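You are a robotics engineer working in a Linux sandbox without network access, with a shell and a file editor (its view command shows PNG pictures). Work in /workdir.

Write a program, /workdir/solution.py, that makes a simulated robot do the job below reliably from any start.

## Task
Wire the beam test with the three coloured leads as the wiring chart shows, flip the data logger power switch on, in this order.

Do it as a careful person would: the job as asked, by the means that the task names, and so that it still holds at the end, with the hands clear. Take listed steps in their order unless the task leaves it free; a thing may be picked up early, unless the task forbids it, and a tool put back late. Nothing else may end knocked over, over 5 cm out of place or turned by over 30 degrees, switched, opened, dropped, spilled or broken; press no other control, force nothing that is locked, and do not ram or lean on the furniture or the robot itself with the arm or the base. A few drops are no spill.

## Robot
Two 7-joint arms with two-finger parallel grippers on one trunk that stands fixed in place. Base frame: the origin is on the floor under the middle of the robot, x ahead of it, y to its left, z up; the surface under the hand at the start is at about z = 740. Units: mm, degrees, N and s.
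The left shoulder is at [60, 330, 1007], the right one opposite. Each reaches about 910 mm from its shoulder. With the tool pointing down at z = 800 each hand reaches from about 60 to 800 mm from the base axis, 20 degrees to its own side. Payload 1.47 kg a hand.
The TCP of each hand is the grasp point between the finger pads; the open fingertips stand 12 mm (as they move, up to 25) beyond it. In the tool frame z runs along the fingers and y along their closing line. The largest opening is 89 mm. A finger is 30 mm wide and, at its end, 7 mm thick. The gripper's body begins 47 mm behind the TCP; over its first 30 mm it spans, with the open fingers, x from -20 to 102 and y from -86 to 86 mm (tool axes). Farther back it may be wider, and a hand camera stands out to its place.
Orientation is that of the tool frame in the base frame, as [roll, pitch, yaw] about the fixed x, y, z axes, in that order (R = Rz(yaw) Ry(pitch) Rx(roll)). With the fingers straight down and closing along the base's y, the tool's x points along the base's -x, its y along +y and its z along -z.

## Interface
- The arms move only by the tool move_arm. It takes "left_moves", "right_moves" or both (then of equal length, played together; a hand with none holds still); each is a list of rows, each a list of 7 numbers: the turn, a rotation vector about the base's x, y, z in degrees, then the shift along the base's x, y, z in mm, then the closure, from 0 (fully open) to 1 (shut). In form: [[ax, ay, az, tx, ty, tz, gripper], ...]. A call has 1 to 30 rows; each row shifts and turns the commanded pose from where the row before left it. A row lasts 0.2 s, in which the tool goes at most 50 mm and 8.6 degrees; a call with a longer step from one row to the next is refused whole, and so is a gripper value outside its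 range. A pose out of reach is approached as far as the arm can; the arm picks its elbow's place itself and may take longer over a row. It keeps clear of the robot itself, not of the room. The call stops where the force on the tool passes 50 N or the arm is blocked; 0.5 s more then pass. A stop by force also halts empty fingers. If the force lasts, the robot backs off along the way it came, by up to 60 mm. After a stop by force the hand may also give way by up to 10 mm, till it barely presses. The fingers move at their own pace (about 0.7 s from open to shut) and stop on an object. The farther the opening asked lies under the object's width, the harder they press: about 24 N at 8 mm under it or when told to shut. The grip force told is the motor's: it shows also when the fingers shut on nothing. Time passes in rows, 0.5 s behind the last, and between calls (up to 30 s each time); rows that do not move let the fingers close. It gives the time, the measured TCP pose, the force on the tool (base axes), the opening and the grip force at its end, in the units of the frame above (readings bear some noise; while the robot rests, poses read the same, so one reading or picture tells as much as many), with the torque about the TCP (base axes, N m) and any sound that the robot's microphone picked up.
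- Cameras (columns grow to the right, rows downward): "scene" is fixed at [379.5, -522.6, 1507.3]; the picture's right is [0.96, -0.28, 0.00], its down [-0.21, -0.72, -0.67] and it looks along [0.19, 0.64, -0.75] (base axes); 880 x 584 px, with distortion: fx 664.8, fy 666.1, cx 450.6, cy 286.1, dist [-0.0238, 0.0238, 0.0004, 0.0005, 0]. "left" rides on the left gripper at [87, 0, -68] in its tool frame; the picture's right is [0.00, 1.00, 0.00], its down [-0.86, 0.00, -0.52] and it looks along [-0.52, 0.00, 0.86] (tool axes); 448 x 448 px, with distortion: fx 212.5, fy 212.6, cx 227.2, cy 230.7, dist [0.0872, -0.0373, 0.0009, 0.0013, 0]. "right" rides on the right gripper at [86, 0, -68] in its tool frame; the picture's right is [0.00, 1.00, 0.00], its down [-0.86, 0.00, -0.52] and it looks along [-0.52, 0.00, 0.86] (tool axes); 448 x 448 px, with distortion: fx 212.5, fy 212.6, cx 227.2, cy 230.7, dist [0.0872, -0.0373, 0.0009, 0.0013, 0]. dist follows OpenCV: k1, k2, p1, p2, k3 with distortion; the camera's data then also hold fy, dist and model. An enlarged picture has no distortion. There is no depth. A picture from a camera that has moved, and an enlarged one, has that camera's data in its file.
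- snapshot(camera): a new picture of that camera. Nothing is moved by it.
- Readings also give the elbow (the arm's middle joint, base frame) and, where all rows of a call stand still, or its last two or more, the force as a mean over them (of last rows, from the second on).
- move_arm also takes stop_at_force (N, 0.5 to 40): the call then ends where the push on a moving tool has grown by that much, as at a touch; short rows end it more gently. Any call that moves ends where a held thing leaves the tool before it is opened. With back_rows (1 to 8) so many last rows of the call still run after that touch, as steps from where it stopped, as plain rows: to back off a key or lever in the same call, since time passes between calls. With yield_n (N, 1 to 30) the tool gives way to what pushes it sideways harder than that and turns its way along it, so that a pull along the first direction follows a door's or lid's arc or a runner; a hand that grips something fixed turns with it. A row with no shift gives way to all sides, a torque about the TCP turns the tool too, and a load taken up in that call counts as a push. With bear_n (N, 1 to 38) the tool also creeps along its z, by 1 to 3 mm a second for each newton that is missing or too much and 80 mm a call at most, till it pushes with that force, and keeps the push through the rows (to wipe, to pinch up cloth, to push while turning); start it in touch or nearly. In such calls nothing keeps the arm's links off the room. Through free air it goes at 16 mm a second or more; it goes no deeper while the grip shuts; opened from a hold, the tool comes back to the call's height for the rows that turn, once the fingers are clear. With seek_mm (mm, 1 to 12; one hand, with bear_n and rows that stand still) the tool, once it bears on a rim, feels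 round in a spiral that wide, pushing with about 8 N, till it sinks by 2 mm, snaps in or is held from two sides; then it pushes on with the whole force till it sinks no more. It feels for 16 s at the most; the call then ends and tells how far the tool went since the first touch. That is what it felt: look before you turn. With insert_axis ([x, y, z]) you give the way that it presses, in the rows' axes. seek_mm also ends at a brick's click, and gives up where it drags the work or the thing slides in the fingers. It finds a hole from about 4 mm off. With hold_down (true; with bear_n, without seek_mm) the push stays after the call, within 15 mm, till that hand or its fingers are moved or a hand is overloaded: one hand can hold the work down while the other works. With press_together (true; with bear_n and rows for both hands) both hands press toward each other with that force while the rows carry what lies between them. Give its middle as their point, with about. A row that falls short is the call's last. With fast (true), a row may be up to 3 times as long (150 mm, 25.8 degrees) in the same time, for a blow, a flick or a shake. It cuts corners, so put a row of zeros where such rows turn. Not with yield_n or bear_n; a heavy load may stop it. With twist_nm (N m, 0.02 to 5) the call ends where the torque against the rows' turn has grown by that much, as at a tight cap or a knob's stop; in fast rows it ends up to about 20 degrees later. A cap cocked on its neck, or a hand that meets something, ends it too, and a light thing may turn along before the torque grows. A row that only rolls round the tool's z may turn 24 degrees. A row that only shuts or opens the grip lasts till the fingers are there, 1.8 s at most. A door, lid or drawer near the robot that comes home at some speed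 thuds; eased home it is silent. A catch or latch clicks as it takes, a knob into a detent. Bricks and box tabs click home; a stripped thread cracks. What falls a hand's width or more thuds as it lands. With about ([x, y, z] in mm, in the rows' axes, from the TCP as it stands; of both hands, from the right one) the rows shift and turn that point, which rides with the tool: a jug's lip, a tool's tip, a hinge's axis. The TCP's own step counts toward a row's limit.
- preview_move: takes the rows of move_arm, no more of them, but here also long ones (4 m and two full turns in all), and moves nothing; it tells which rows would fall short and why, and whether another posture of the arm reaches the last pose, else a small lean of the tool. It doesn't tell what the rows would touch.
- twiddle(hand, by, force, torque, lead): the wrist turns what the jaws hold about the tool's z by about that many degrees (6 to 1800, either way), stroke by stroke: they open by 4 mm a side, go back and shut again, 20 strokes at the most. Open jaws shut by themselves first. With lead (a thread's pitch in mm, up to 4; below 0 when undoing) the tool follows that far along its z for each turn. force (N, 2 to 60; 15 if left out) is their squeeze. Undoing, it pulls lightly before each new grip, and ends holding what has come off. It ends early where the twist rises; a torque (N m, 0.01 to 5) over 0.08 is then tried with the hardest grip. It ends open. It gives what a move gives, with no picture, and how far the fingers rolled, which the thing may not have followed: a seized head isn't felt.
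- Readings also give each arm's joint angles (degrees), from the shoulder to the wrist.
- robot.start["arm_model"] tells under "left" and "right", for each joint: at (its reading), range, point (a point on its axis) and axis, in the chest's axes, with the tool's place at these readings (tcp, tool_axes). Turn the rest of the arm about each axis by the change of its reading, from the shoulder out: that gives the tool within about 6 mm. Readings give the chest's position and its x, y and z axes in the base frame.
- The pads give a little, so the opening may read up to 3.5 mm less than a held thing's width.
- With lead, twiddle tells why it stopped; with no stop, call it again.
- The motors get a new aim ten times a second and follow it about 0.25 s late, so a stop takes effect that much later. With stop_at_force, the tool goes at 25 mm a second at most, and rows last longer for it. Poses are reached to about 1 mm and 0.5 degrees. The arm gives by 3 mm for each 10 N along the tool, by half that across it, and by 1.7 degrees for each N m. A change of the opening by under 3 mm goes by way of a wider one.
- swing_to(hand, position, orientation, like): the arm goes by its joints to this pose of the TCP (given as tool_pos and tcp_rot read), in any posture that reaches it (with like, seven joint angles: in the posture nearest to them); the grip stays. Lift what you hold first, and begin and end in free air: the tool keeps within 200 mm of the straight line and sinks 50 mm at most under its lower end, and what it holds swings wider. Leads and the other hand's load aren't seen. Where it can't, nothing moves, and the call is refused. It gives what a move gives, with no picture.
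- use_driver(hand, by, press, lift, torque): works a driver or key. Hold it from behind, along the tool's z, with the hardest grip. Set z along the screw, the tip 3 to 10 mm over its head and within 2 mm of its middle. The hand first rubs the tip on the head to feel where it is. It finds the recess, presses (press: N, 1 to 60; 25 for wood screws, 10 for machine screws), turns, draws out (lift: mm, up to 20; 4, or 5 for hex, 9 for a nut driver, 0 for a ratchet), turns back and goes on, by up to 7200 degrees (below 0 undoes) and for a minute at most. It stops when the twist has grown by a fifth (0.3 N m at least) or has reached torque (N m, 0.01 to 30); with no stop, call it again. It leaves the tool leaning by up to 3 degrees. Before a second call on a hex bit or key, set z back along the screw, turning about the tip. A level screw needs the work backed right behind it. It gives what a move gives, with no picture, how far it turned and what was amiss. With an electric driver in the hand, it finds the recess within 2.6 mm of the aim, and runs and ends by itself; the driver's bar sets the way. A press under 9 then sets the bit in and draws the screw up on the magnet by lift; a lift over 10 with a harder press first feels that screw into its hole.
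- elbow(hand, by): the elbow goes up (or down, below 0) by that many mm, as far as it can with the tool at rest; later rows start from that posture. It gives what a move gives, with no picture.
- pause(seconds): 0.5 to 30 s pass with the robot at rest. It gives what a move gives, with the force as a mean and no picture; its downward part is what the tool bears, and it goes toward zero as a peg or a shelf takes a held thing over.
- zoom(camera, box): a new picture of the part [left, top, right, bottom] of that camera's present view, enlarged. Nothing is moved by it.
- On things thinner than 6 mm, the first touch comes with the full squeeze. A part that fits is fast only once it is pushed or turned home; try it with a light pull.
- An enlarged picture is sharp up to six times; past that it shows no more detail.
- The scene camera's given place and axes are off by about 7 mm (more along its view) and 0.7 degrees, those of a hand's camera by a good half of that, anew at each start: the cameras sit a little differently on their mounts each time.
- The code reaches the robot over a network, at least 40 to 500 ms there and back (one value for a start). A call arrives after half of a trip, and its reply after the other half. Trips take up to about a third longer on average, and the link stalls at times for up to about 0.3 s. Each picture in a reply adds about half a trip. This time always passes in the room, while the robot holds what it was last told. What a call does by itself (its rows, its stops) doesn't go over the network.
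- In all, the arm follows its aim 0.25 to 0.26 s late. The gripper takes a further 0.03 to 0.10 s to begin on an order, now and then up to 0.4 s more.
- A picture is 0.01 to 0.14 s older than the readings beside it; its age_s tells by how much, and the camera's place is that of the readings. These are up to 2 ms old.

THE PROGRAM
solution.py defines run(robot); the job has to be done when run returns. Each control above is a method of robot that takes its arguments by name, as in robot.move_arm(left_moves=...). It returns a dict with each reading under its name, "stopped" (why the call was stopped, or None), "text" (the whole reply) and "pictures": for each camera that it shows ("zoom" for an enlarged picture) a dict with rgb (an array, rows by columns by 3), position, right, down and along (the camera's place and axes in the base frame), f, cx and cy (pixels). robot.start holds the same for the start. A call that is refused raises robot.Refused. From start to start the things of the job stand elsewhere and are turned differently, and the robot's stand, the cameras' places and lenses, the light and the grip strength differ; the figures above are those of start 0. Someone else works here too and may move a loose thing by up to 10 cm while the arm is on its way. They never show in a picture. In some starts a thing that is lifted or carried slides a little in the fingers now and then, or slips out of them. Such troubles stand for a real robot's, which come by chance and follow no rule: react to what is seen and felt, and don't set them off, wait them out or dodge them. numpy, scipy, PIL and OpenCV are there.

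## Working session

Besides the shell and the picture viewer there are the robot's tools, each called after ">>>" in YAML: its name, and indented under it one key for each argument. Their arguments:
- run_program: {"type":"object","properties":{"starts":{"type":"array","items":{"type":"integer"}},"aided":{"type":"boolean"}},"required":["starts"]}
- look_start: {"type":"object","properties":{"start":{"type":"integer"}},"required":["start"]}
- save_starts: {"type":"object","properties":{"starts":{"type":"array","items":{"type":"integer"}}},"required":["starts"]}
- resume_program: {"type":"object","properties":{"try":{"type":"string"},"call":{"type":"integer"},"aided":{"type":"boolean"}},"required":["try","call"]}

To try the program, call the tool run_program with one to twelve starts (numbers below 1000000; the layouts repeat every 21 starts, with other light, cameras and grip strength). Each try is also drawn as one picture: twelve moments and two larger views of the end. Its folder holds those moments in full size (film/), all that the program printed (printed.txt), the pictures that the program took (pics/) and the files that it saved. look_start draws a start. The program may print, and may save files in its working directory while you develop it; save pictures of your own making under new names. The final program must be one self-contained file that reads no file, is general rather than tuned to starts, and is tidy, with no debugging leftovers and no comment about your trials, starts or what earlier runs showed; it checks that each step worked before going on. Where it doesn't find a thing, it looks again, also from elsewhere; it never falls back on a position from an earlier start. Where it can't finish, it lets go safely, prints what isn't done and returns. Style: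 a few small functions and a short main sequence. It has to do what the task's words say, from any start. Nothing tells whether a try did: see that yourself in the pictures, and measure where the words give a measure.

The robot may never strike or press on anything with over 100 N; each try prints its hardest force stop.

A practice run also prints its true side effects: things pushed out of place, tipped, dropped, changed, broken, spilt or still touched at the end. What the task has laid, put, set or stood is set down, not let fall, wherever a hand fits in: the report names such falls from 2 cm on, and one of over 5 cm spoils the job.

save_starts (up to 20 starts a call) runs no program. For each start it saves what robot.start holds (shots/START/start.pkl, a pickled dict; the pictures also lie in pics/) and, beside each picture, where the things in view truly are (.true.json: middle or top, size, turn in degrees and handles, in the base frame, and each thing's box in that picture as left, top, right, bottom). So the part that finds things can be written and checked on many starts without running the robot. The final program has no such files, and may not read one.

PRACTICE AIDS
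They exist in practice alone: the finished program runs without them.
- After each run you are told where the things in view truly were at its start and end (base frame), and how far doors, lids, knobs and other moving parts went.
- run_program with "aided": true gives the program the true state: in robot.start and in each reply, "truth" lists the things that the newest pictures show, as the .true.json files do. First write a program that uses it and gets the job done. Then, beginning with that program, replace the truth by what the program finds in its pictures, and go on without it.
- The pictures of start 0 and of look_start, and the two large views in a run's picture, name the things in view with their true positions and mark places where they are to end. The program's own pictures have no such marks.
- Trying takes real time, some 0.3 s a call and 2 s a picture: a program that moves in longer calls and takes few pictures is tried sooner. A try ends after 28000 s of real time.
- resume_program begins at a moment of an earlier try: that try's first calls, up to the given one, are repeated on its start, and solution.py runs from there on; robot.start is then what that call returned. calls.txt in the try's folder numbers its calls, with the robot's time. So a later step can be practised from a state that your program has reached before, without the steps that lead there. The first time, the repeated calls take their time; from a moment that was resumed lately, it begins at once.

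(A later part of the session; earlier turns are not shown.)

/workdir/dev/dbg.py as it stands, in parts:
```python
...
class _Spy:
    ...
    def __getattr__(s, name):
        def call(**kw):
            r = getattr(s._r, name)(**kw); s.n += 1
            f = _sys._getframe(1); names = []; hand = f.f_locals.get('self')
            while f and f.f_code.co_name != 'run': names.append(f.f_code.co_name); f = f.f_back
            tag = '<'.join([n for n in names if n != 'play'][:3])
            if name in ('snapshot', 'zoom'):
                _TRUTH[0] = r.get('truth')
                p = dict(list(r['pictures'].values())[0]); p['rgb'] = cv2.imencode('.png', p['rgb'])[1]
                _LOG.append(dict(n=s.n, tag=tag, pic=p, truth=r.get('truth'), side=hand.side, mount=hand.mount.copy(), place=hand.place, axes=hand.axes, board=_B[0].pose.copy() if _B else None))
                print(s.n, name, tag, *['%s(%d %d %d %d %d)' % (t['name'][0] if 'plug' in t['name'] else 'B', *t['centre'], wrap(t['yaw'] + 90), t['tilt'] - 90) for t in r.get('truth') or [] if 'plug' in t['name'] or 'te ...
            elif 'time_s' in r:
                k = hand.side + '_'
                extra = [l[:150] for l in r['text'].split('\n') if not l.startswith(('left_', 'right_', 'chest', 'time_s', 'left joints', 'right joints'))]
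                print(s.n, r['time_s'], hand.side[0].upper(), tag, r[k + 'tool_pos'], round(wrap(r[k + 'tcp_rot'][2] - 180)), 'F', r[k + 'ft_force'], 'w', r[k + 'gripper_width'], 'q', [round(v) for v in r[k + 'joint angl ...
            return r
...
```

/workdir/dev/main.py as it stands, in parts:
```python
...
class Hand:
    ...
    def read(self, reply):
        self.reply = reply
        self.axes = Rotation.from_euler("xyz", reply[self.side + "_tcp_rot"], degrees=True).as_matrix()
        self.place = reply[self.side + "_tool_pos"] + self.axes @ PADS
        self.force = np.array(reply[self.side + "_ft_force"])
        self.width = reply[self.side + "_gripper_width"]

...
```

>>> run_program:
  starts: [2,3,9,12]
  aided: true

```text
start 2: the program ran to its end; ended at 432 s after 261 calls; force stops 0; side effects: none; picture: runs/012_start2/film.png
truly, at the start (base frame, mm): red signal lead middle [625.0, 235.0, 755.0]; red plug middle [637.0, 362.0, 759.0], turned -38.0 degrees; red plug middle [638.0, 108.0, 759.0], turned -142.0 degrees; blue signal lead middle [625.0, -105.0, 755.0]; blue plug middle [637.0, 22.0, 759.0], turned -38.0 degrees; blue plug middle [638.0, -232.0, 759.0], turned -142.0 degrees; yellow signal lead middle [546.0, 62.0, 754.0]; yellow plug middle [555.0, 311.0, 759.0], turned 0.0 degrees; yellow plug middle [555.0, -181.0, 759.0], turned 180.0 degrees; data logger power switch middle [686.0, -195.0, 783.0], turned to -0.0 degrees (shut 0.0, open 44.0)
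truly, at the end (base frame, mm): red signal lead middle [660.0, 190.0, 776.0]; red plug middle [696.0, 245.0, 794.0], turned -90.0 degrees; red plug middle [696.0, 131.0, 794.0], turned -90.0 degrees; blue signal lead middle [655.0, -16.0, 780.0]; blue plug middle [696.0, 59.0, 794.0], turned -90.0 degrees; blue plug middle [696.0, -90.0, 794.0], turned -90.0 degrees; yellow signal lead middle [600.0, 136.0, 770.0]; yellow plug middle [696.0, 325.0, 794.0], turned -90.0 degrees; yellow plug middle [695.0, -40.0, 794.0], turned -90.0 degrees; data logger power switch middle [686.0, -207.0, 783.0], turned to 44.0 degrees (shut 0.0, open 44.0); beam test board middle [640.0, 65.0, 813.0], turned -90.0 degrees; folded blue t-shirt middle [842.0, -399.0, 779.0], turned 91.0 degrees; green t-shirt middle [860.0, -399.0, 801.0], its own corners (two of the hem, then the upper outer ends) [[740.0, -423.0, 802.0], [742.0, -358.0, 799.0], [828.0, -329.0, 799.0], [827.0, -472.0, 801.0]], the middle of its top edge [734.0, -402.0, 797.0], 27% lying open; folded blue t-shirt middle [849.0, -404.0, 758.0], turned 89.0 degrees; shirt board middle [845.0, -400.0, 744.0], turned -90.0 degrees
truly, parts that move: data logger power switch turns from 0 (shut) to 44 (open) degrees: -0 at the start, -0 to 44 on the way, 44 at the end
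                                                                                                                                                                                                                                                                                                                                                                                                                                                                                                                                                                                                                                                                                                                                                                                                                                                                                                                                                                                                                                                                                                                                                                                                                                                                                                                                                                                                                                                                                                                                                                                                                                                                                                                                                                                                                                                                                                                                                                                                                                                                                                                                                                                                                                                                                                                                                                                                                                                                                                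                                                                                                  .

start 3: the program ran to its end; ended at 413 s after 254 calls; force stops 0; side effects: none; picture: runs/012_start3/film.png
truly, at the start (base frame, mm): red signal lead middle [619.0, 187.0, 755.0]; red plug middle [630.0, 314.0, 759.0], turned -38.0 degrees; red plug middle [633.0, 60.0, 759.0], turned -141.0 degrees; blue signal lead middle [623.0, -153.0, 755.0]; blue plug middle [633.0, -26.0, 759.0], turned -38.0 degrees; blue plug middle [636.0, -280.0, 759.0], turned -141.0 degrees; yellow signal lead middle [541.0, 13.0, 754.0]; yellow plug middle [548.0, 262.0, 759.0], turned 0.0 degrees; yellow plug middle [553.0, -230.0, 759.0], turned -180.0 degrees; data logger power switch middle [684.0, -243.0, 783.0], turned to -0.0 degrees (shut 0.0, open 44.0)
truly, at the end (base frame, mm): red signal lead middle [655.0, 142.0, 778.0]; red plug middle [690.0, 197.0, 794.0], turned -90.0 degrees; red plug middle [691.0, 83.0, 794.0], turned -89.0 degrees; blue signal lead middle [651.0, -64.0, 779.0]; blue plug middle [691.0, 11.0, 794.0], turned -90.0 degrees; blue plug middle [692.0, -138.0, 794.0], turned -89.0 degrees; yellow signal lead middle [595.0, 86.0, 770.0]; yellow plug middle [688.0, 277.0, 794.0], turned -89.0 degrees; yellow plug middle [693.0, -88.0, 794.0], turned -89.0 degrees; data logger power switch middle [684.0, -254.0, 783.0], turned to 44.0 degrees (shut 0.0, open 44.0); beam test board middle [636.0, 17.0, 813.0], turned -89.0 degrees; folded blue t-shirt middle [842.0, -449.0, 779.0], turned 91.0 degrees; green t-shirt middle [860.0, -449.0, 801.0], its own corners (two of the hem, then the upper outer ends) [[740.0,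 -473.0, 802.0], [742.0, -408.0, 799.0], [828.0, -379.0, 799.0], [827.0, -522.0, 801.0]], the middle of its top edge [734.0, -452.0, 797.0], 27% lying open
truly, parts that move: data logger power switch turns from 0 (shut) to 44 (open) degrees: -0 at the start, -0 to 44 on the way, 44 at the end
                                                                                                                                                                                                                                                                                                                                                                                                                                                                                                                                                                                                                                                                                                                                                                                                                                                                                                                                                                                                                                                                                                                                                                                                                                                                                                                                                                                                                                                                                                                                                                                                                                                                                                                                                                                                                                                                                                                                                                                                                                                                                                                                                                                     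                                                                                                                                                                                                                                                                                                                                                                                                             .

start 9: the program ran to its end; ended at 432 s after 254 calls; force stops 0; side effects: none; picture: runs/012_start9/film.png
truly, at the start (base frame, mm): red signal lead middle [628.0, 144.0, 755.0]; red plug middle [643.0, 270.0, 759.0], turned -40.0 degrees; red plug middle [638.0, 17.0, 759.0], turned -143.0 degrees; blue signal lead middle [621.0, -197.0, 755.0]; blue plug middle [636.0, -70.0, 759.0], turned -40.0 degrees; blue plug middle [631.0, -323.0, 759.0], turned -143.0 degrees; yellow signal lead middle [545.0, -28.0, 754.0]; yellow plug middle [560.0, 221.0, 759.0], turned -1.0 degrees; yellow plug middle [549.0, -271.0, 759.0], turned 179.0 degrees; data logger power switch middle [680.0, -288.0, 783.0], turned to -0.0 degrees (shut 0.0, open 44.0); beam test board middle [640.0, -27.0, 813.0], turned -91.0 degrees
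truly, at the end (base frame, mm): red signal lead middle [662.0, 97.0, 776.0]; red plug middle [699.0, 152.0, 794.0], turned -92.0 degrees; red plug middle [696.0, 38.0, 794.0], turned -91.0 degrees; blue signal lead middle [652.0, -108.0, 778.0]; blue plug middle [695.0, -34.0, 794.0], turned -91.0 degrees; blue plug middle [692.0, -183.0, 794.0], turned -91.0 degrees; yellow signal lead middle [601.0, 44.0, 770.0]; yellow plug middle [701.0, 232.0, 794.0], turned -91.0 degrees; yellow plug middle [692.0, -133.0, 794.0], turned -91.0 degrees; data logger power switch middle [680.0, -299.0, 783.0], turned to 44.0 degrees (shut 0.0, open 44.0); beam test board middle [640.0, -27.0, 813.0], turned -91.0 degrees
truly, parts that move: data logger power switch turns from 0 (shut) to 44 (open) degrees: -0 at the start, -0 to 44 on the way, 44 at the end
                                                                                                                                                                                                                                                                                                                                                                                                                                                                                                                                                                                                                                                                                                                                                                                                                                                                                                                                                                                                                                                                                                                                                                                                                                                                                                                                                                                                                                                                                                                                                                                                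                                                                                                                                                                                                                                                                                                                                                                                                                                                                                                                                                                                                                                                                                                                                                                                                                                                                                                                                                                                                  .

start 12: the program ran to its end; ended at 414 s after 256 calls; force stops 0; side effects: none; picture: runs/012_start12/film.png
truly, at the start (base frame, mm): red signal lead middle [630.0, 294.0, 755.0]; red plug middle [644.0, 420.0, 759.0], turned -39.0 degrees; red plug middle [640.0, 167.0, 759.0], turned -142.0 degrees; blue signal lead middle [624.0, -46.0, 755.0]; blue plug middle [639.0, 81.0, 759.0], turned -39.0 degrees; blue plug middle [635.0, -173.0, 759.0], turned -142.0 degrees; yellow signal lead middle [547.0, 122.0, 754.0]; yellow plug middle [560.0, 371.0, 759.0], turned -1.0 degrees; yellow plug middle [553.0, -121.0, 759.0], turned 179.0 degrees; data logger power switch middle [684.0, -137.0, 783.0], turned to -0.0 degrees (shut 0.0, open 44.0)
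truly, at the end (base frame, mm): red signal lead middle [664.0, 248.0, 778.0]; red plug middle [701.0, 303.0, 794.0], turned -91.0 degrees; red plug middle [698.0, 189.0, 794.0], turned -91.0 degrees; blue signal lead middle [655.0, 42.0, 779.0]; blue plug middle [698.0, 117.0, 794.0], turned -91.0 degrees; blue plug middle [695.0, -32.0, 794.0], turned -91.0 degrees; yellow signal lead middle [603.0, 195.0, 770.0]; yellow plug middle [702.0, 383.0, 794.0], turned -91.0 degrees; yellow plug middle [695.0, 18.0, 794.0], turned -90.0 degrees; data logger power switch middle [684.0, -149.0, 783.0], turned to 44.0 degrees (shut 0.0, open 44.0); beam test board middle [642.0, 124.0, 813.0], turned -91.0 degrees; folded blue t-shirt middle [842.0, -349.0, 779.0], turned 91.0 degrees; green t-shirt middle [860.0, -349.0, 801.0], its own corners (two of the hem, then the upper outer ends) [[740.0, -373.0, 802.0], [742.0, -308.0, 799.0], [828.0, -279.0, 799.0], [827.0, -422.0, 801.0]], the middle of its top edge [734.0, -352.0, 797.0], 27% lying open; folded blue t-shirt middle [849.0, -354.0, 758.0], turned 89.0 degrees; shirt board middle [845.0, -350.0, 744.0], turned -90.0 degrees
truly, parts that move: data logger power switch turns from 0 (shut) to 44 (open) degrees: -0 at the start, -0 to 44 on the way, 44 at the end
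                                                                                                                                                                                                                                                                                                                                                                                                                                                                                                                                                                                                                                                                                                                                                                                                                                                                                                                                                                                                                                                                                                                                                                                                                                                                                                                                                                                                                                                                                                                                                                                                                                                                                                                                                                                                                                                                                                                                                                                                                                                                                                                                                                                                                                                                                                                                                                                                                                                                                                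                                                                                                  .
```

```bash
cd /workdir; cat > dev/summ.py <<'E'
import sys,glob,re,numpy as np
for d in sorted(sum([glob.glob(f'/workdir/runs/{r}*') for r in sys.argv[1:]],[])):
    t=open(d+'/printed.txt').read(); L=t.split('\n')
    dep=[float(re.findall(r'-?\d+\.?\d*',l)[0]) for l in L if l.startswith('DEPTH')]
    print(d.split('/')[-1],'snaps',t.count('heard: snap'),'depths',dep,'lever',[round(float(l.split()[1])) for l in L if l.startswith('LEVER')])
    for l in L:
        if ' lead to ' in l or l.startswith(('Not done','power switch','Traceback')) or 'thud' in l or re.search(r'===== .* [2-9]$',l) or ('stopped' in l and 'TOUCH' not in l): print('    ',l[:260])
E
python dev/summ.py 012; grep -v '^ *\.$' runs/012_start2/printed.txt | grep -n -E "^(FIT|=====|LEVER|DEPTH)|feel<push" | cut -c1-190
```

```text
012_start12 snaps 6 depths [13.5, 31.5, 12.6, 31.1, 12.3, 29.2, 13.6, 34.7, 12.8, 30.3, 13.0, 32.5] lever [-26, 22]
012_start2 snaps 6 depths [13.8, 30.6, 13.8, 32.9, 3.3, 12.4, 31.3, 12.8, 31.9, 13.6, 31.8, 12.9, 30.8] lever [-26, 24]
012_start3 snaps 6 depths [13.0, 30.5, 13.2, 31.6, 13.3, 31.3, 13.9, 31.8, 13.8, 30.8, 15.2, 31.0] lever [-26, 23]
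012_start9 snaps 6 depths [12.7, 31.4, 12.7, 31.3, 12.1, 30.9, 13.6, 32.6, 13.3, 31.8, 13.1, 32.2] lever [-26, 22]
44:===== red IN 0
52:FIT red [-66.1  51.5 -36.5] [633.6 116.5 757.6 -51.8  -0.1] [0.61 0.61 0.46 0.46]
55:FIT red [-67.5  50.5 -35.6] [632.1 115.6 758.5 -51.8  -0.3] [0.65 0.65]
65:FIT red [-94.6  67.3   1.7] [605.  132.6 795.8  -0.6  -0.7] [0.54 0.54]
69:DEPTH [13.8 66.4 -0.1]
74:63 107.2 L call<feel<push_home [677.7, 131.0, 815.7] 0 F [-16.7, 4.8, 3.5] w 14.9 q [-28, 68, 74, 86, -75, 71, -126] head pan, tilt: [5.0, 48.2] heard: snap
75:DEPTH [30.6 66.1  0.3]
80:===== red IN 1
85:FIT red [-14.   66.7   0.2] [685.5 131.7 794.4   0.1  -1.7] [0.55 0.54 0.54 0.55]
86:===== red TIP 0
94:FIT red [-79.3 273.9 -35.2] [620.  338.7 759.   43.5  -0.6] [0.56 0.56 0.49 0.5 ]
97:FIT red [-80.9 273.9 -34.1] [618.4 338.6 760.   43.5  -0.9] [0.6 0.6]
107:FIT red [-96.  180.5   3.8] [602.8 245.3 798.   -0.1   0.7] [0.52 0.52]
111:DEPTH [ 13.8 180.6  -0.4]
116:93 156.6 L call<feel<push_home [680.3, 245.0, 815.0] 0 F [-10.3, 2.1, 0.5] w 14.8 q [-43, 67, 75, 93, -74, 69, -134] head pan, tilt: [5.0, 48.2] heard: snap
117:DEPTH [ 32.9 180.9  -0.2]
122:===== red TIP 1
127:FIT red [-14.5 180.6   0.8] [685.3 245.5 795.2   0.8  -2.1] [0.58 0.58 0.26 0.58]
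128:===== blue OUT 0
136:FIT blue [-66.8 -51.1 -35.9] [632.5  13.9 758.4  49.7  -1.7] [0.63 0.63 0.48 0.48]
139:FIT blue [-68.5 -49.8 -35. ] [630.8  15.2 759.3  51.2  -0.7] [0.61 0.61]
149:FIT blue [-96.1  -4.2   2.4] [603.4  61.2 796.7   0.3   0.1] [0.58 0.58]
153:DEPTH [ 3.3 -6.9 -0.3]
158:FIT blue [-94.8  -6.6   1.8] [604.6  58.4 796.1  -0.5  -0.2] [0.59 0.59]
162:DEPTH [12.4 -5.6 -0.4]
167:129 214.4 L call<feel<push_home [678.3, 58.5, 815.6] 0 F [-12.5, 4.8, 2.3] w 14.8 q [-15, 67, 68, 78, -70, 70, -123] head pan, tilt: [5.0, 48.2] heard: snap
168:DEPTH [31.3 -5.6  0.1]
173:===== blue OUT 1
178:FIT blue [-14.1  -5.9   0.3] [685.2  59.5 794.5   0.2  -2.2] [0.64 0.65 0.65 0.65]
179:===== blue CH 2 0
188:FIT blue [-100.9 -213.6  -35. ] [ 599.  -148.   759.3  -54.7   -1.3] [0.58 0.58 0.48 0.48]
191:FIT blue [-100.8 -214.6  -35.9] [ 599.  -148.9  758.4  -55.4   -0.3] [0.64 0.64]
201:FIT blue [ -93.7 -156.     3. ] [605.5 -90.7 797.3  -0.7   0.1] [0.55 0.55]
205:DEPTH [  12.8 -154.9   -0.3]
210:160 267.6 R call<feel<push_home [677.6, -90.2, 814.6] 1 F [-8.8, -0.4, 2.3] w 14.8 q [-18, 62, 63, 82, -65, 65, -126] head pan, tilt: [5.0, 48.2] heard: snap
211:DEPTH [  31.9 -155.1   -0.2]
216:===== blue CH 2 1
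220:FIT blue [ -15.3 -155.     1.7] [683.9 -89.9 795.9   0.1  -3.5] [0.58 0.6  0.59 0.6 ]
221:===== yellow FORCE 0
230:FIT yellow [-142.4  237.   -38.3] [557.1 301.9 756.   89.8  -1.1] [0.53 0.54 0.41 0.4 ]
233:FIT yellow [-145.8  236.   -33.8] [553.7 301.  760.4  89.8  -0.8] [0.56 0.56]
243:FIT yellow [-96.9 260.5   3.3] [602.6 325.9 797.6  -0.    1.1] [0.49 0.49]
247:DEPTH [ 13.6 260.5  -0.6]
252:191 322.4 L call<feel<push_home [679.9, 325.0, 814.5] 0 F [-11.8, 2.2, 3.1] w 14.8 q [-51, 64, 72, 94, -69, 65, -143] head pan, tilt: [5.0, 48.2] heard: snap
253:DEPTH [ 31.8 260.5  -0.6]
258:===== yellow FORCE 1
262:FIT yellow [-14.7 260.3   1. ] [684.8 325.5 795.3  -0.2  -2.1] [0.54 0.54 0.25 0.56]
263:===== yellow CH 1 0
272:FIT yellow [-149.4 -156.7  -36.3] [550.7 -91.  757.9 -88.9  -1. ] [0.56 0.56 0.42 0.43]
275:FIT yellow [-150.7 -156.9  -34.9] [549.5 -91.2 759.3 -89.4  -0.5] [0.55 0.55]
285:FIT yellow [ -95.3 -104.4    1. ] [604.5 -39.2 795.1  -1.    0.1] [0.55 0.55]
289:DEPTH [  12.9 -105.1   -0.7]
294:222 377.6 R call<feel<push_home [678.6, -39.9, 815.3] 0 F [-9.5, -3.4, 3.4] w 14.6 q [-8, 62, 57, 75, -60, 65, -126] head pan, tilt: [5.0, 48.2] heard: snap
295:DEPTH [  30.8 -105.    -0.6]
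300:===== yellow CH 1 1
305:FIT yellow [ -16.4 -105.1    1.5] [683.4 -39.6 795.7   0.4  -1.9] [0.47 0.49 0.24 0.5 ]
306:===== yellow FORCE 0
311:FIT yellow [-15.  260.1   1. ] [685.  325.6 795.1   0.3  -1.9] [0.54 0.55 0.25 0.55]
312:===== red TIP 0
316:FIT red [-15.  180.2   0.9] [685.  245.7 795.1   0.4  -2.3] [0.57 0.58 0.59 0.59]
317:===== red IN 0
321:FIT red [-13.4  66.1  -0.3] [686.6 131.5 793.9   0.4  -1.5] [0.57 0.57 0.22 0.57]
322:===== blue OUT 0
327:FIT blue [-15.1  -5.6   1.2] [684.4  59.6 795.4  -0.   -2.6] [0.64 0.65 0.65 0.66]
328:===== yellow CH 1 0
334:FIT yellow [ -16.  -105.     1.1] [683.7 -39.3 795.3   0.4  -2.2] [0.46 0.46 0.23 0.48]
335:===== blue CH 2 0
340:FIT blue [ -15.1 -154.3    1.5] [684.7 -89.8 795.7  -0.1  -7.2] [0.58 0.61 0.58 0.59]
345:LEVER -25.5 0.12658397356669107 1.155645767847697
354:LEVER 24.0 0.1521087090174357 1.192398190498352
```

View /workdir/runs/012_start2/film.png

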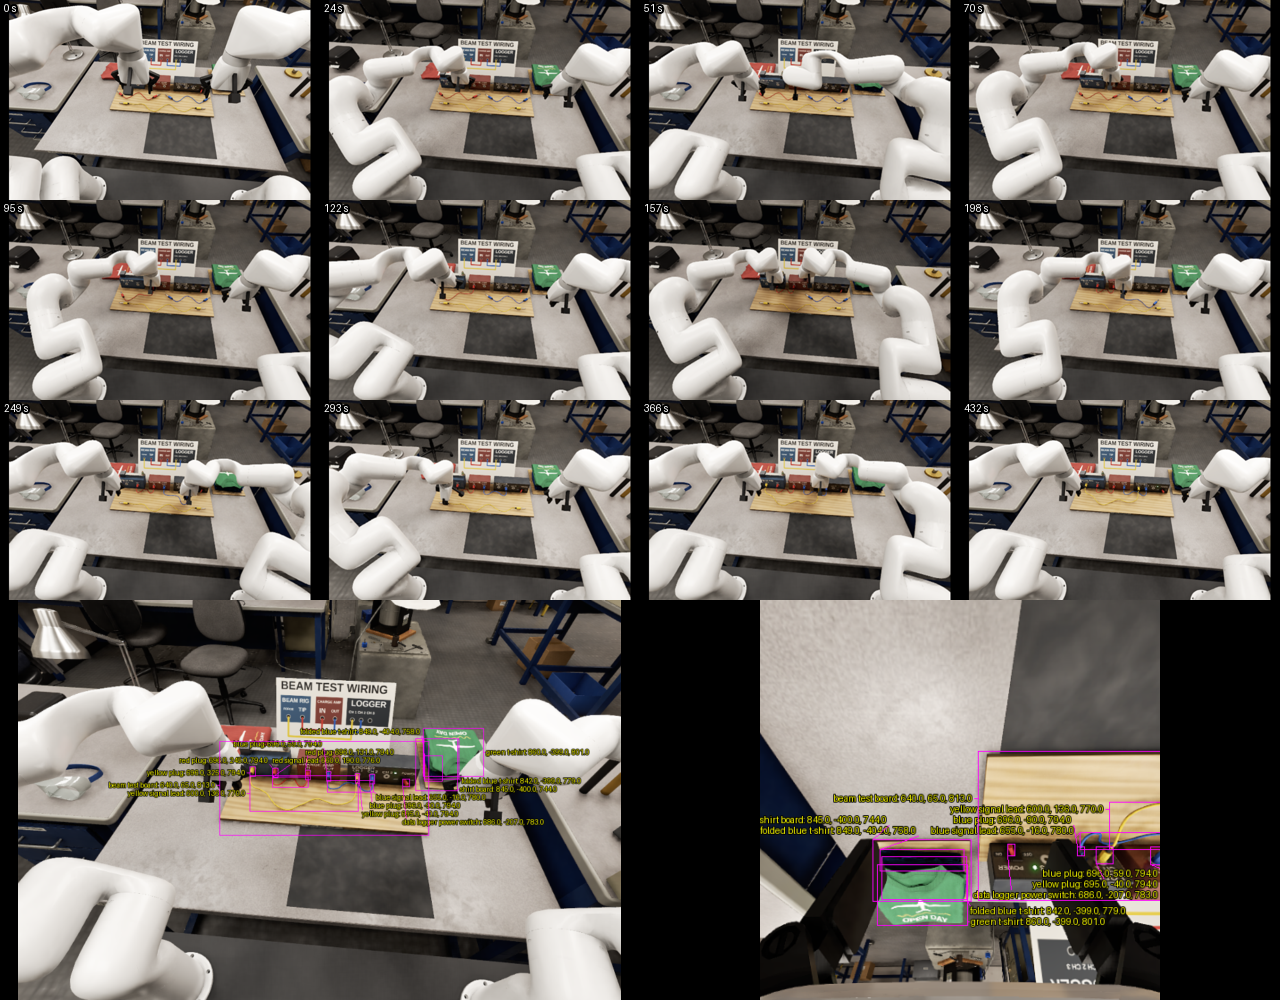

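```bash
cd /workdir; sed -n '140,168p' runs/012_start2/printed.txt | sed 's/head pan, tilt: \[[^]]*\]//' | cut -c1-220; sed -i "s/'chest', 'time_s',/'chest', 'head', 'time_s',/; s/if n != 'play'/if n not in ('play', 'call')/" dev/dbg.py; cat dev/main.py dev/dbg.py > solution.py
```

```text
109 178.7 L call<go<pick [625.0, 11.2, 799.5] 51 F [-0.6, -0.7, 0.3] w 30.7 q [-5, 65, 64, 76, -68, 77, -66] 
110 182.0 L call<feel<pick [626.4, 8.7, 779.2] 51 F [-0.7, -0.3, 1.2] w 30.7 q [-4, 67, 62, 76, -69, 75, -66]  stopped in row 13 (left hand): TOUCH
TOUCH [-70.5 -53.4 -36.2]
111 183.5 L call<shift<pick [626.7, 7.9, 781.2] 51 F [-0.5, -0.7, -0.5] w 30.7 q [-4, 67, 62, 76, -69, 76, -66] 
112 184.8 L call<grip<pick [626.7, 7.9, 781.0] 51 F [0.5, 0.3, 0.3] w 14.8 q [-4, 67, 62, 76, -69, 76, -66] 
113 188.0 L call<go<pick [595.2, 60.5, 817.7] 0 F [-0.6, -0.3, -0.6] w 14.8 q [-27, 61, 74, 100, -73, 67, -112] 
114 snapshot call<look<start_pin r(696 245 794 0 0) r(696 131 794 0 0) b(613 61 796 0 0) b(605 -158 760 -34 0) y(555 311 760 90 0) y(555 -181 760 -90 0) B(640 65 813 0 -90)
ADJUST [699.56  65.17 794.34  -0.14  -2.09   0.25  -2.44  -0.08   0.03  -0.07] [3] rms 0.16
115 zoom call<zoom<close_look r(696 245 794 0 0) r(696 131 794 0 0) b(613 61 796 0 0) b(605 -158 760 -34 0) y(555 311 760 90 0) y(555 -181 760 -90 0) B(640 65 813 0 -90)
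FIT blue [-96.1  -4.2   2.4] [603.4  61.2 796.7   0.3   0.1] [0.58 0.58]
116 190.6 L call<go<aim [633.7, 59.4, 815.7] 0 F [0.6, 0.0, -0.4] w 14.8 q [-22, 64, 71, 91, -72, 68, -117] 
117 191.8 L call<feel<start_pin [643.3, 58.3, 815.3] 0 F [-0.5, -0.5, -0.9] w 14.8 q [-21, 65, 71, 88, -72, 68, -118] 
118 193.7 L call<feel<start_pin [650.2, 57.8, 815.0] 0 F [-1.6, 0.9, 1.0] w 14.8 q [-20, 65, 70, 86, -72, 69, -119]  stopped in row 6 (left hand): TOUCH
DEPTH [ 3.3 -6.9 -0.3]
119 195.7 L call<go<start_pin [596.7, 57.8, 817.3] -1 F [0.0, -0.4, 0.3] w 14.8 q [-26, 60, 72, 100, -71, 66, -113] 
120 snapshot call<look<start_pin r(696 245 794 0 0) r(696 131 794 0 0) b(614 58 796 0 0) b(604 -158 760 -36 0) y(555 311 760 90 0) y(555 -181 760 -90 0) B(640 65 813 0 -90)
ADJUST [699.38  64.98 794.29  -0.    -2.09   0.25  -2.44  -0.08   0.03  -0.07] [3] rms 0.06
121 zoom call<zoom<close_look r(696 245 794 0 0) r(696 131 794 0 0) b(614 58 796 -1 0) b(604 -158 760 -36 0) y(555 311 760 90 0) y(555 -181 760 -90 0) B(640 65 813 0 -90)
FIT blue [-94.8  -6.6   1.8] [604.6  58.4 796.1  -0.5  -0.2] [0.59 0.59]
122 198.3 L call<go<aim [635.3, 58.5, 814.5] 0 F [0.3, 0.1, 0.1] w 14.8 q [-22, 64, 70, 91, -72, 67, -116] 
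123 199.4 L call<feel<start_pin [642.5, 58.7, 816.2] 0 F [-0.3, 0.3, 0.2] w 14.8 q [-21, 64, 70, 89, -72, 68, -118] 
124 202.0 L call<feel<start_pin [659.3, 58.7, 815.1] 0 F [-3.1, 1.1, 2.0] w 14.8 q [-18, 65, 69, 84, -71, 68, -120] 
DEPTH [12.4 -5.6 -0.4]
125 205.7 R call<go<steady [714.2, -142.5, 876.3] 15 F [-0.9, 0.9, -0.3] w 0.1 q [-36, 62, 74, 93, -79, 55, -138] 
126 207.8 R call<feel<steady [715.6, -142.8, 865.3] 15 F [-0.8, -0.2, 0.4] w 0.1 q [-36, 63, 73, 93, -80, 54, -138]  stopped in row 7 (right hand): TOUCH
127 209.7 R call<shift<steady [715.7, -142.8, 865.2] 15 F [-2.3, -3.1, 17.6] w 0.1 q [-36, 63, 73, 94, -80, 53, -137] 
128 211.4 R call<shift<steady [715.5, -142.9, 865.2] 15 F [-0.8, -3.0, 22.5] w 0.1 q [-36, 62, 73, 94, -81, 53, -137] 
129 214.4 L call<feel<push_home [678.3, 58.5, 815.6] 0 F [-12.5, 4.8, 2.3] w 14.8 q [-15, 67, 68, 78, -70, 70, -123]  heard: snap
DEPTH [31.3 -5.6  0.1]
```

>>> run_program:
  starts: [5,7,8,10,11,13,14,16,17,19,21,42]
  aided: true

```text
start 5: the program ran to its end; ended at 445 s after 266 calls; force stops 0; side effects: none; picture: runs/013_start5/film.png
truly, at the start (base frame, mm): red signal lead middle [625.0, 185.0, 755.0]; red plug middle [637.0, 312.0, 759.0], turned -38.0 degrees; red plug middle [638.0, 58.0, 759.0], turned -142.0 degrees; blue signal lead middle [625.0, -155.0, 755.0]; blue plug middle [637.0, -28.0, 759.0], turned -38.0 degrees; blue plug middle [638.0, -282.0, 759.0], turned -142.0 degrees; yellow signal lead middle [546.0, 12.0, 754.0]; yellow plug middle [555.0, 261.0, 759.0], turned 0.0 degrees; yellow plug middle [555.0, -231.0, 759.0], turned 180.0 degrees; data logger power switch middle [686.0, -245.0, 783.0], turned to -0.0 degrees (shut 0.0, open 44.0)
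truly, at the end (base frame, mm): red signal lead middle [660.0, 140.0, 776.0]; red plug middle [696.0, 195.0, 794.0], turned -90.0 degrees; red plug middle [696.0, 81.0, 794.0], turned -90.0 degrees; blue signal lead middle [656.0, -66.0, 783.0]; blue plug middle [696.0, 9.0, 794.0], turned -90.0 degrees; blue plug middle [696.0, -140.0, 794.0], turned -90.0 degrees; yellow signal lead middle [601.0, 85.0, 770.0]; yellow plug middle [696.0, 275.0, 794.0], turned -90.0 degrees; yellow plug middle [696.0, -90.0, 794.0], turned -90.0 degrees; data logger power switch middle [686.0, -257.0, 783.0], turned to 44.0 degrees (shut 0.0, open 44.0); beam test board middle [640.0, 15.0, 813.0], turned -90.0 degrees; folded blue t-shirt middle [842.0, -449.0, 779.0], turned 91.0 degrees; green t-shirt middle [860.0, -449.0, 801.0], its own corners (two of the hem, then the upper outer ends) [[740.0, -473.0, 802.0], [742.0, -408.0, 799.0], [828.0, -379.0, 799.0], [827.0, -522.0, 801.0]], the middle of its top edge [734.0, -452.0, 797.0], 27% lying open
truly, parts that move: data logger power switch turns from 0 (shut) to 44 (open) degrees: -0 at the start, -0 to 44 on the way, 44 at the end
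                                                                                                                                                                                                                                                                                                                                                                                                                                                                                                                                                                                                                                                                                                                                                                                                                                                                                                                                                                                                                                                                                                                                                                                                                                                                                                                                                                                                                                                                                                                                                                                                                                                                                                                                                                                                                                                                                                                                                                                                                                                                                                                                                                                                                                                                                                                                                                                                                                                                                                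                                                                                                  .

start 7: the program ran to its end; ended at 405 s after 254 calls; force stops 0; side effects: none; picture: runs/013_start7/film.png
truly, at the start (base frame, mm): red signal lead middle [630.0, 132.0, 755.0]; red plug middle [642.0, 259.0, 759.0], turned -38.0 degrees; red plug middle [642.0, 6.0, 759.0], turned -142.0 degrees; blue signal lead middle [630.0, -208.0, 755.0]; blue plug middle [642.0, -81.0, 759.0], turned -38.0 degrees; blue plug middle [643.0, -334.0, 759.0], turned -142.0 degrees; yellow signal lead middle [550.0, -41.0, 754.0]; yellow plug middle [559.0, 208.0, 759.0], turned 0.0 degrees; yellow plug middle [560.0, -284.0, 759.0], turned -180.0 degrees; data logger power switch middle [691.0, -298.0, 783.0], turned to -0.0 degrees (shut 0.0, open 44.0); folded blue t-shirt middle [842.0, -499.0, 779.0], turned 91.0 degrees; green t-shirt middle [860.0, -499.0, 801.0], its own corners (two of the hem, then the upper outer ends) [[740.0, -523.0, 802.0], [742.0, -458.0, 799.0], [828.0, -429.0, 799.0], [827.0, -572.0, 801.0]], the middle of its top edge [734.0, -502.0, 797.0], 27% lying open; folded blue t-shirt middle [849.0, -504.0, 758.0], turned 89.0 degrees; beam test board middle [645.0, -38.0, 813.0], turned -90.0 degrees; shirt board middle [845.0, -500.0, 744.0], turned -90.0 degrees
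truly, at the end (base frame, mm): red signal lead middle [664.0, 87.0, 776.0]; red plug middle [700.0, 143.0, 794.0], turned -90.0 degrees; red plug middle [700.0, 28.0, 794.0], turned -90.0 degrees; blue signal lead middle [661.0, -119.0, 783.0]; blue plug middle [701.0, -44.0, 794.0], turned -90.0 degrees; blue plug middle [700.0, -193.0, 794.0], turned -90.0 degrees; yellow signal lead middle [605.0, 33.0, 770.0]; yellow plug middle [700.0, 222.0, 794.0], turned -90.0 degrees; yellow plug middle [701.0, -143.0, 794.0], turned -90.0 degrees; data logger power switch middle [691.0, -309.0, 783.0], turned to 44.0 degrees (shut 0.0, open 44.0); beam test board middle [645.0, -38.0, 813.0], turned -90.0 degrees
truly, parts that move: data logger power switch turns from 0 (shut) to 44 (open) degrees: -0 at the start, -0 to 44 on the way, 44 at the end
                                                                                                                                                                                                                                                                                                                                                                                                                                                                                                                                                                                                                                                                                                                                                                                                                                                                                                                                                                                                                                                                                                                                                                                                                                                                                                                                                                                                                                                                                                                                                                                                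                                                                                                                                                                                                                                                                                                                                                                                                                                                                                                                                                                                                                                                                                                                                                                                                                                                                                                                                                                                                  .

start 8: the program ran to its end; ended at 477 s after 283 calls; force stops 0; side effects: none; picture: runs/013_start8/film.png
truly, at the start (base frame, mm): red signal lead middle [625.0, 185.0, 755.0]; red plug middle [637.0, 312.0, 759.0], turned -38.0 degrees; red plug middle [638.0, 58.0, 759.0], turned -142.0 degrees; blue signal lead middle [625.0, -155.0, 755.0]; blue plug middle [637.0, -28.0, 759.0], turned -38.0 degrees; blue plug middle [638.0, -282.0, 759.0], turned -142.0 degrees; yellow signal lead middle [546.0, 12.0, 754.0]; yellow plug middle [555.0, 261.0, 759.0], turned 0.0 degrees; yellow plug middle [555.0, -231.0, 759.0], turned 180.0 degrees; data logger power switch middle [686.0, -245.0, 783.0], turned to -0.0 degrees (shut 0.0, open 44.0); beam test board middle [640.0, 15.0, 813.0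], turned -90.0 degrees
truly, at the end (base frame, mm): red signal lead middle [661.0, 139.0, 776.0]; red plug middle [697.0, 195.0, 794.0], turned -90.0 degrees; red plug middle [696.0, 81.0, 794.0], turned -90.0 degrees; blue signal lead middle [657.0, -66.0, 781.0]; blue plug middle [697.0, 9.0, 794.0], turned -90.0 degrees; blue plug middle [698.0, -140.0, 794.0], turned -90.0 degrees; yellow signal lead middle [602.0, 85.0, 770.0]; yellow plug middle [696.0, 275.0, 794.0], turned -90.0 degrees; yellow plug middle [698.0, -90.0, 794.0], turned -89.0 degrees; data logger power switch middle [688.0, -257.0, 783.0], turned to 44.0 degrees (shut 0.0, open 44.0); beam test board middle [641.0, 15.0, 813.0], turned -90.0 degrees; folded blue t-shirt middle [842.0, -449.0, 779.0], turned 91.0 degrees; green t-shirt middle [860.0, -449.0, 801.0], its own corners (two of the hem, then the upper outer ends) [[740.0, -473.0, 802.0], [742.0, -408.0, 799.0], [828.0, -379.0, 799.0], [827.0, -522.0, 801.0]], the middle of its top edge [734.0, -452.0, 797.0], 27% lying open
truly, parts that move: data logger power switch turns from 0 (shut) to 44 (open) degrees: -0 at the start, -0 to 44 on the way, 44 at the end
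                                                                                                                                                                                                                                                                                                                                                                                                                                                                                                                                                                                                                                                                                                                                                                                                                                                                                                                                                                                                                                                                                                                                                                                                                                                                                                                                                                                                                                                                                                                                                                                                                                                                                                                                                                                                                                                                                                                                                                                                                                                                                                                                                                                                                                                                                                                                                                                                                                                                                                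                                                                                                  .

start 10: the program ran to its end; ended at 410 s after 254 calls; force stops 0; side effects: none; picture: runs/013_start10/film.png
truly, at the start (base frame, mm): red signal lead middle [625.0, 135.0, 755.0]; red plug middle [637.0, 262.0, 759.0], turned -38.0 degrees; red plug middle [638.0, 8.0, 759.0], turned -142.0 degrees; blue signal lead middle [625.0, -205.0, 755.0]; blue plug middle [637.0, -78.0, 759.0], turned -38.0 degrees; blue plug middle [638.0, -332.0, 759.0], turned -142.0 degrees; yellow signal lead middle [546.0, -38.0, 754.0]; yellow plug middle [555.0, 211.0, 759.0], turned 0.0 degrees; yellow plug middle [555.0, -281.0, 759.0], turned 180.0 degrees; data logger power switch middle [686.0, -295.0, 783.0], turned to -0.0 degrees (shut 0.0, open 44.0)
truly, at the end (base frame, mm): red signal lead middle [660.0, 90.0, 777.0]; red plug middle [696.0, 145.0, 794.0], turned -90.0 degrees; red plug middle [696.0, 31.0, 794.0], turned -90.0 degrees; blue signal lead middle [655.0, -116.0, 780.0]; blue plug middle [696.0, -41.0, 794.0], turned -90.0 degrees; blue plug middle [696.0, -190.0, 794.0], turned -90.0 degrees; yellow signal lead middle [600.0, 36.0, 770.0]; yellow plug middle [696.0, 225.0, 794.0], turned -90.0 degrees; yellow plug middle [696.0, -140.0, 794.0], turned -90.0 degrees; data logger power switch middle [686.0, -307.0, 783.0], turned to 44.0 degrees (shut 0.0, open 44.0); beam test board middle [640.0, -35.0, 813.0], turned -90.0 degrees
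truly, parts that move: data logger power switch turns from 0 (shut) to 44 (open) degrees: -0 at the start, -0 to 44 on the way, 44 at the end
                                                                                                                                                                                                                                                                                                                                                                                                                                                                                                                                                                                                                                                                                                                                                                                                                                                                                                                                                                                                                                                                                                                                                                                                                                                                                                                                                                                                                                                                                                                                                                                                                                                                                                                                                                                                                                                                                                                                                                                                                                                                                                                                                                                                                                                                                                                                                 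                                                                                                                                                                                                                                                 .

start 11: the program ran to its end; ended at 429 s after 261 calls; force stops 0; side effects: none; picture: runs/013_start11/film.png
truly, at the start (base frame, mm): red signal lead middle [625.0, 185.0, 755.0]; red plug middle [637.0, 312.0, 759.0], turned -38.0 degrees; red plug middle [638.0, 58.0, 759.0], turned -142.0 degrees; blue signal lead middle [625.0, -155.0, 755.0]; blue plug middle [637.0, -28.0, 759.0], turned -38.0 degrees; blue plug middle [638.0, -282.0, 759.0], turned -142.0 degrees; yellow signal lead middle [546.0, 12.0, 754.0]; yellow plug middle [555.0, 261.0, 759.0], turned 0.0 degrees; yellow plug middle [555.0, -231.0, 759.0], turned 180.0 degrees; data logger power switch middle [686.0, -245.0, 783.0], turned to -0.0 degrees (shut 0.0, open 44.0); beam test board middle [640.0, 15.0, 813.0], turned -90.0 degrees
truly, at the end (base frame, mm): red signal lead middle [660.0, 140.0, 777.0]; red plug middle [696.0, 195.0, 794.0], turned -90.0 degrees; red plug middle [696.0, 81.0, 794.0], turned -90.0 degrees; blue signal lead middle [654.0, -66.0, 778.0]; blue plug middle [696.0, 9.0, 794.0], turned -90.0 degrees; blue plug middle [696.0, -140.0, 794.0], turned -90.0 degrees; yellow signal lead middle [601.0, 85.0, 770.0]; yellow plug middle [696.0, 275.0, 794.0], turned -90.0 degrees; yellow plug middle [696.0, -90.0, 794.0], turned -90.0 degrees; data logger power switch middle [686.0, -257.0, 783.0], turned to 44.0 degrees (shut 0.0, open 44.0); beam test board middle [640.0, 15.0, 813.0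], turned -90.0 degrees; folded blue t-shirt middle [842.0, -449.0, 779.0], turned 91.0 degrees; green t-shirt middle [860.0, -449.0, 801.0], its own corners (two of the hem, then the upper outer ends) [[740.0, -473.0, 802.0], [742.0, -408.0, 799.0], [828.0, -379.0, 799.0], [827.0, -522.0, 801.0]], the middle of its top edge [734.0, -452.0, 797.0], 27% lying open
truly, parts that move: data logger power switch turns from 0 (shut) to 44 (open) degrees: -0 at the start, -0 to 44 on the way, 44 at the end
                                                                                                                                                                                                                                                                                                                                                                                                                                                                                                                                                                                                                                                                                                                                                                                                                                                                                                                                                                                                                                                                                                                                                                                                                                                                                                                                                                                                                                                                                                                                                                                                                                                                                                                                                                                                                                                                                                                                                                   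                                                                                                                                                                                                                                                                                                                                                                                                                                                                                                                                                                                                                               .

start 13: the program ran to its end; ended at 402 s after 255 calls; force stops 0; side effects: none; picture: runs/013_start13/film.png
truly, at the start (base frame, mm): red signal lead middle [613.0, 284.0, 755.0]; red plug middle [623.0, 412.0, 759.0], turned -38.0 degrees; red plug middle [627.0, 158.0, 759.0], turned -141.0 degrees; blue signal lead middle [618.0, -56.0, 755.0]; blue plug middle [628.0, 72.0, 759.0], turned -38.0 degrees; blue plug middle [633.0, -182.0, 759.0], turned -141.0 degrees; yellow signal lead middle [536.0, 110.0, 754.0]; yellow plug middle [541.0, 359.0, 759.0], turned 1.0 degrees; yellow plug middle [550.0, -133.0, 759.0], turned -179.0 degrees; data logger power switch middle [681.0, -145.0, 783.0], turned to -0.0 degrees (shut 0.0, open 44.0); beam test board middle [630.0, 115.0, 813.0], turned -89.0 degrees
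truly, at the end (base frame, mm): red signal lead middle [648.0, 240.0, 778.0]; red plug middle [683.0, 296.0, 794.0], turned -89.0 degrees; red plug middle [685.0, 182.0, 794.0], turned -89.0 degrees; blue signal lead middle [645.0, 34.0, 776.0]; blue plug middle [686.0, 110.0, 794.0], turned -89.0 degrees; blue plug middle [689.0, -39.0, 794.0], turned -89.0 degrees; yellow signal lead middle [590.0, 184.0, 770.0]; yellow plug middle [682.0, 375.0, 794.0], turned -89.0 degrees; yellow plug middle [688.0, 10.0, 794.0], turned -89.0 degrees; data logger power switch middle [681.0, -156.0, 783.0], turned to 44.0 degrees (shut 0.0, open 44.0); beam test board middle [630.0, 115.0, 813.0], turned -89.0 degrees; folded blue t-shirt middle [842.0, -349.0, 779.0], turned 91.0 degrees; green t-shirt middle [860.0, -349.0, 801.0], its own corners (two of the hem, then the upper outer ends) [[740.0, -373.0, 802.0], [742.0, -308.0, 799.0], [828.0, -279.0, 799.0], [827.0, -422.0, 801.0]], the middle of its top edge [734.0, -352.0, 797.0], 27% lying open; folded blue t-shirt middle [849.0, -354.0, 758.0], turned 89.0 degrees; shirt board middle [845.0, -350.0, 744.0], turned -90.0 degrees
truly, parts that move: data logger power switch turns from 0 (shut) to 44 (open) degrees: -0 at the start, -0 to 44 on the way, 44 at the end
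                                                                                                                                                                                                                                                                                                                                                                                                                                                                                                                                                                                                                                                                                                                                                                                                                                                                                                                                                                                                                                                                                                                                                                                                                                                                                                                                                                                                                                                                                                                                                                                                                                                                                                                                                                                                                                                                                                                                                                                                                                                                                                                                                                                                                                                                                                                                                                                                                                                                                                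                                                                                                  .

start 14: the program ran to its end; ended at 443 s after 254 calls; force stops 0; side effects: none; picture: runs/013_start14/film.png
truly, at the start (base frame, mm): red signal lead middle [621.0, 140.0, 755.0]; red plug middle [632.0, 267.0, 759.0], turned -38.0 degrees; red plug middle [635.0, 13.0, 759.0], turned -141.0 degrees; blue signal lead middle [626.0, -201.0, 755.0]; blue plug middle [636.0, -73.0, 759.0], turned -38.0 degrees; blue plug middle [640.0, -327.0, 759.0], turned -141.0 degrees; yellow signal lead middle [544.0, -35.0, 754.0]; yellow plug middle [550.0, 215.0, 759.0], turned 1.0 degrees; yellow plug middle [557.0, -277.0, 759.0], turned -179.0 degrees; data logger power switch middle [688.0, -290.0, 783.0], turned to -0.0 degrees (shut 0.0, open 44.0); beam test board middle [638.0, -30.0, 813.0], turned -89.0 degrees
truly, at the end (base frame, mm): red signal lead middle [657.0, 95.0, 776.0]; red plug middle [692.0, 151.0, 794.0], turned -90.0 degrees; red plug middle [693.0, 36.0, 794.0], turned -89.0 degrees; blue signal lead middle [653.0, -111.0, 779.0]; blue plug middle [694.0, -35.0, 794.0], turned -89.0 degrees; blue plug middle [695.0, -185.0, 794.0], turned -89.0 degrees; yellow signal lead middle [597.0, 40.0, 770.0]; yellow plug middle [691.0, 230.0, 794.0], turned -89.0 degrees; yellow plug middle [695.0, -134.0, 794.0], turned -89.0 degrees; data logger power switch middle [688.0, -301.0, 783.0], turned to 44.0 degrees (shut 0.0, open 44.0); beam test board middle [638.0, -30.0, 813.0], turned -89.0 degrees
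truly, parts that move: data logger power switch turns from 0 (shut) to 44 (open) degrees: -0 at the start, -0 to 44 on the way, 44 at the end
                                                                                                                                                                                                                                                                                                                                                                                                                                                                                                                                                                                                                                                                                                                                                                                                                                                                                                                                                                                                                                                                                                                                                                                                                                                                                                                                                                                                                                                                                                                                                                                                                                                                                                                                                                                                                                                                                                                                                                                                                                                                                                                                                                                                                                                                                                                                                 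                                                                                                                                                                                                                                                 .

start 16: the program ran to its end; ended at 481 s after 254 calls; force stops 0; side effects: none; picture: runs/013_start16/film.png
truly, at the start (base frame, mm): red signal lead middle [625.0, 185.0, 755.0]; red plug middle [637.0, 312.0, 759.0], turned -38.0 degrees; red plug middle [638.0, 58.0, 759.0], turned -142.0 degrees; blue signal lead middle [625.0, -155.0, 755.0]; blue plug middle [637.0, -28.0, 759.0], turned -38.0 degrees; blue plug middle [638.0, -282.0, 759.0], turned -142.0 degrees; yellow signal lead middle [546.0, 12.0, 754.0]; yellow plug middle [555.0, 261.0, 759.0], turned 0.0 degrees; yellow plug middle [555.0, -231.0, 759.0], turned 180.0 degrees; data logger power switch middle [686.0, -245.0, 783.0], turned to -0.0 degrees (shut 0.0, open 44.0)
truly, at the end (base frame, mm): red signal lead middle [660.0, 140.0, 776.0]; red plug middle [696.0, 195.0, 794.0], turned -90.0 degrees; red plug middle [696.0, 81.0, 794.0], turned -90.0 degrees; blue signal lead middle [656.0, -66.0, 781.0]; blue plug middle [696.0, 9.0, 794.0], turned -90.0 degrees; blue plug middle [696.0, -140.0, 794.0], turned -90.0 degrees; yellow signal lead middle [600.0, 86.0, 770.0]; yellow plug middle [696.0, 275.0, 794.0], turned -90.0 degrees; yellow plug middle [696.0, -90.0, 794.0], turned -90.0 degrees; data logger power switch middle [686.0, -257.0, 783.0], turned to 44.0 degrees (shut 0.0, open 44.0); beam test board middle [640.0, 15.0, 813.0], turned -90.0 degrees; folded blue t-shirt middle [842.0, -449.0,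 779.0], turned 91.0 degrees; green t-shirt middle [860.0, -449.0, 801.0], its own corners (two of the hem, then the upper outer ends) [[740.0, -473.0, 802.0], [742.0, -408.0, 799.0], [828.0, -379.0, 799.0], [827.0, -522.0, 801.0]], the middle of its top edge [734.0, -452.0, 797.0], 27% lying open
truly, parts that move: data logger power switch turns from 0 (shut) to 44 (open) degrees: -0 at the start, -0 to 44 on the way, 44 at the end
                                                                                                                                                                                                                                                                                                                                                                                                                                                                                                                                                                                                                                                                                                                                                                                                                                                                                                                                                                                                                                                                                                                                                                                                                                                                                                                                                                                                                                                                                                                                                                                                                                                                                                                                                                                                                                                                                                                                                                                                                                      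                                                                                                                                                                                                                                                                                                                                                                                                                                                                                                                                                            .

start 17: the program ran to its end; ended at 426 s after 268 calls; force stops 0; side effects: none; picture: runs/013_start17/film.png
truly, at the start (base frame, mm): red signal lead middle [625.0, 285.0, 755.0]; red plug middle [637.0, 412.0, 759.0], turned -38.0 degrees; red plug middle [638.0, 158.0, 759.0], turned -142.0 degrees; blue signal lead middle [625.0, -55.0, 755.0]; blue plug middle [637.0, 72.0, 759.0], turned -38.0 degrees; blue plug middle [638.0, -182.0, 759.0], turned -142.0 degrees; yellow signal lead middle [546.0, 112.0, 754.0]; yellow plug middle [555.0, 361.0, 759.0], turned 0.0 degrees; yellow plug middle [555.0, -131.0, 759.0], turned 180.0 degrees; data logger power switch middle [686.0, -145.0, 783.0], turned to -0.0 degrees (shut 0.0, open 44.0); beam test board middle [640.0, 115.0, 813.0], turned -90.0 degrees
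truly, at the end (base frame, mm): red signal lead middle [660.0, 240.0, 776.0]; red plug middle [696.0, 295.0, 794.0], turned -90.0 degrees; red plug middle [696.0, 181.0, 794.0], turned -90.0 degrees; blue signal lead middle [657.0, 34.0, 784.0]; blue plug middle [696.0, 109.0, 794.0], turned -90.0 degrees; blue plug middle [696.0, -40.0, 794.0], turned -90.0 degrees; yellow signal lead middle [601.0, 186.0, 769.0]; yellow plug middle [696.0, 375.0, 794.0], turned -90.0 degrees; yellow plug middle [696.0, 10.0, 794.0], turned -90.0 degrees; data logger power switch middle [686.0, -157.0, 783.0], turned to 44.0 degrees (shut 0.0, open 44.0); beam test board middle [640.0, 115.0, 813.0], turned -90.0 degrees; folded blue t-shirt middle [842.0, -349.0, 779.0], turned 91.0 degrees; green t-shirt middle [860.0, -349.0, 801.0], its own corners (two of the hem, then the upper outer ends) [[740.0, -373.0, 802.0], [742.0, -308.0, 799.0], [828.0, -279.0, 799.0], [827.0, -422.0, 801.0]], the middle of its top edge [734.0, -352.0, 797.0], 27% lying open; folded blue t-shirt middle [849.0, -354.0, 758.0], turned 89.0 degrees; shirt board middle [845.0, -350.0, 744.0], turned -90.0 degrees
truly, parts that move: data logger power switch turns from 0 (shut) to 44 (open) degrees: -0 at the start, -0 to 44 on the way, 44 at the end
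                                                                                                                                                                                                                                                                                                                                                                                                                                                                                                                                                                                                                                                                                                                                                                                                                                                                                                                                                                                                                                                                                                                                                                                                                                                                                                                                                                                                                                                                                                                                                                                                                                                                                                                                                                                                                                                                                                                                                                                                                                                                                                                                                                                                                                                                                                                                                                                                                                                                                                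                                                                                                  .

start 19: the program ran to its end; ended at 460 s after 254 calls; force stops 0; side effects: none; picture: runs/013_start19/film.png
truly, at the start (base frame, mm): red signal lead middle [625.0, 135.0, 755.0]; red plug middle [637.0, 262.0, 759.0], turned -38.0 degrees; red plug middle [638.0, 8.0, 759.0], turned -142.0 degrees; blue signal lead middle [625.0, -205.0, 755.0]; blue plug middle [637.0, -78.0, 759.0], turned -38.0 degrees; blue plug middle [638.0, -332.0, 759.0], turned -142.0 degrees; yellow signal lead middle [546.0, -38.0, 754.0]; yellow plug middle [555.0, 211.0, 759.0], turned 0.0 degrees; yellow plug middle [555.0, -281.0, 759.0], turned 180.0 degrees; data logger power switch middle [686.0, -295.0, 783.0], turned to -0.0 degrees (shut 0.0, open 44.0); beam test board middle [640.0, -35.0, 813.0], turned -90.0 degrees
truly, at the end (base frame, mm): red signal lead middle [660.0, 90.0, 776.0]; red plug middle [696.0, 145.0, 794.0], turned -90.0 degrees; red plug middle [696.0, 31.0, 794.0], turned -90.0 degrees; blue signal lead middle [654.0, -116.0, 776.0]; blue plug middle [696.0, -41.0, 794.0], turned -90.0 degrees; blue plug middle [696.0, -190.0, 794.0], turned -90.0 degrees; yellow signal lead middle [600.0, 36.0, 770.0]; yellow plug middle [696.0, 225.0, 794.0], turned -90.0 degrees; yellow plug middle [696.0, -140.0, 794.0], turned -90.0 degrees; data logger power switch middle [686.0, -307.0, 783.0], turned to 44.0 degrees (shut 0.0, open 44.0); beam test board middle [640.0, -35.0, 813.0], turned -90.0 degrees
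truly, parts that move: data logger power switch turns from 0 (shut) to 44 (open) degrees: -0 at the start, -0 to 44 on the way, 44 at the end
                                                                                                                                                                                                                                                                                                                                                                                                                                                                                                                                                                                                                                                                                                                                                                                                                                                                                                                                                                                                                                                                                                                                                                                                                                                                                                                                                                                                                                                                                                                                                                                                                                                                                                                                                                                                                                                                                                                                                                                                                                                                                                                                                                                                                                                                                                                                                 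                                                                                                                                                                                                                                                 .

start 21: the program ran to its end; ended at 455 s after 255 calls; force stops 0; side effects: none; picture: runs/013_start21/film.png
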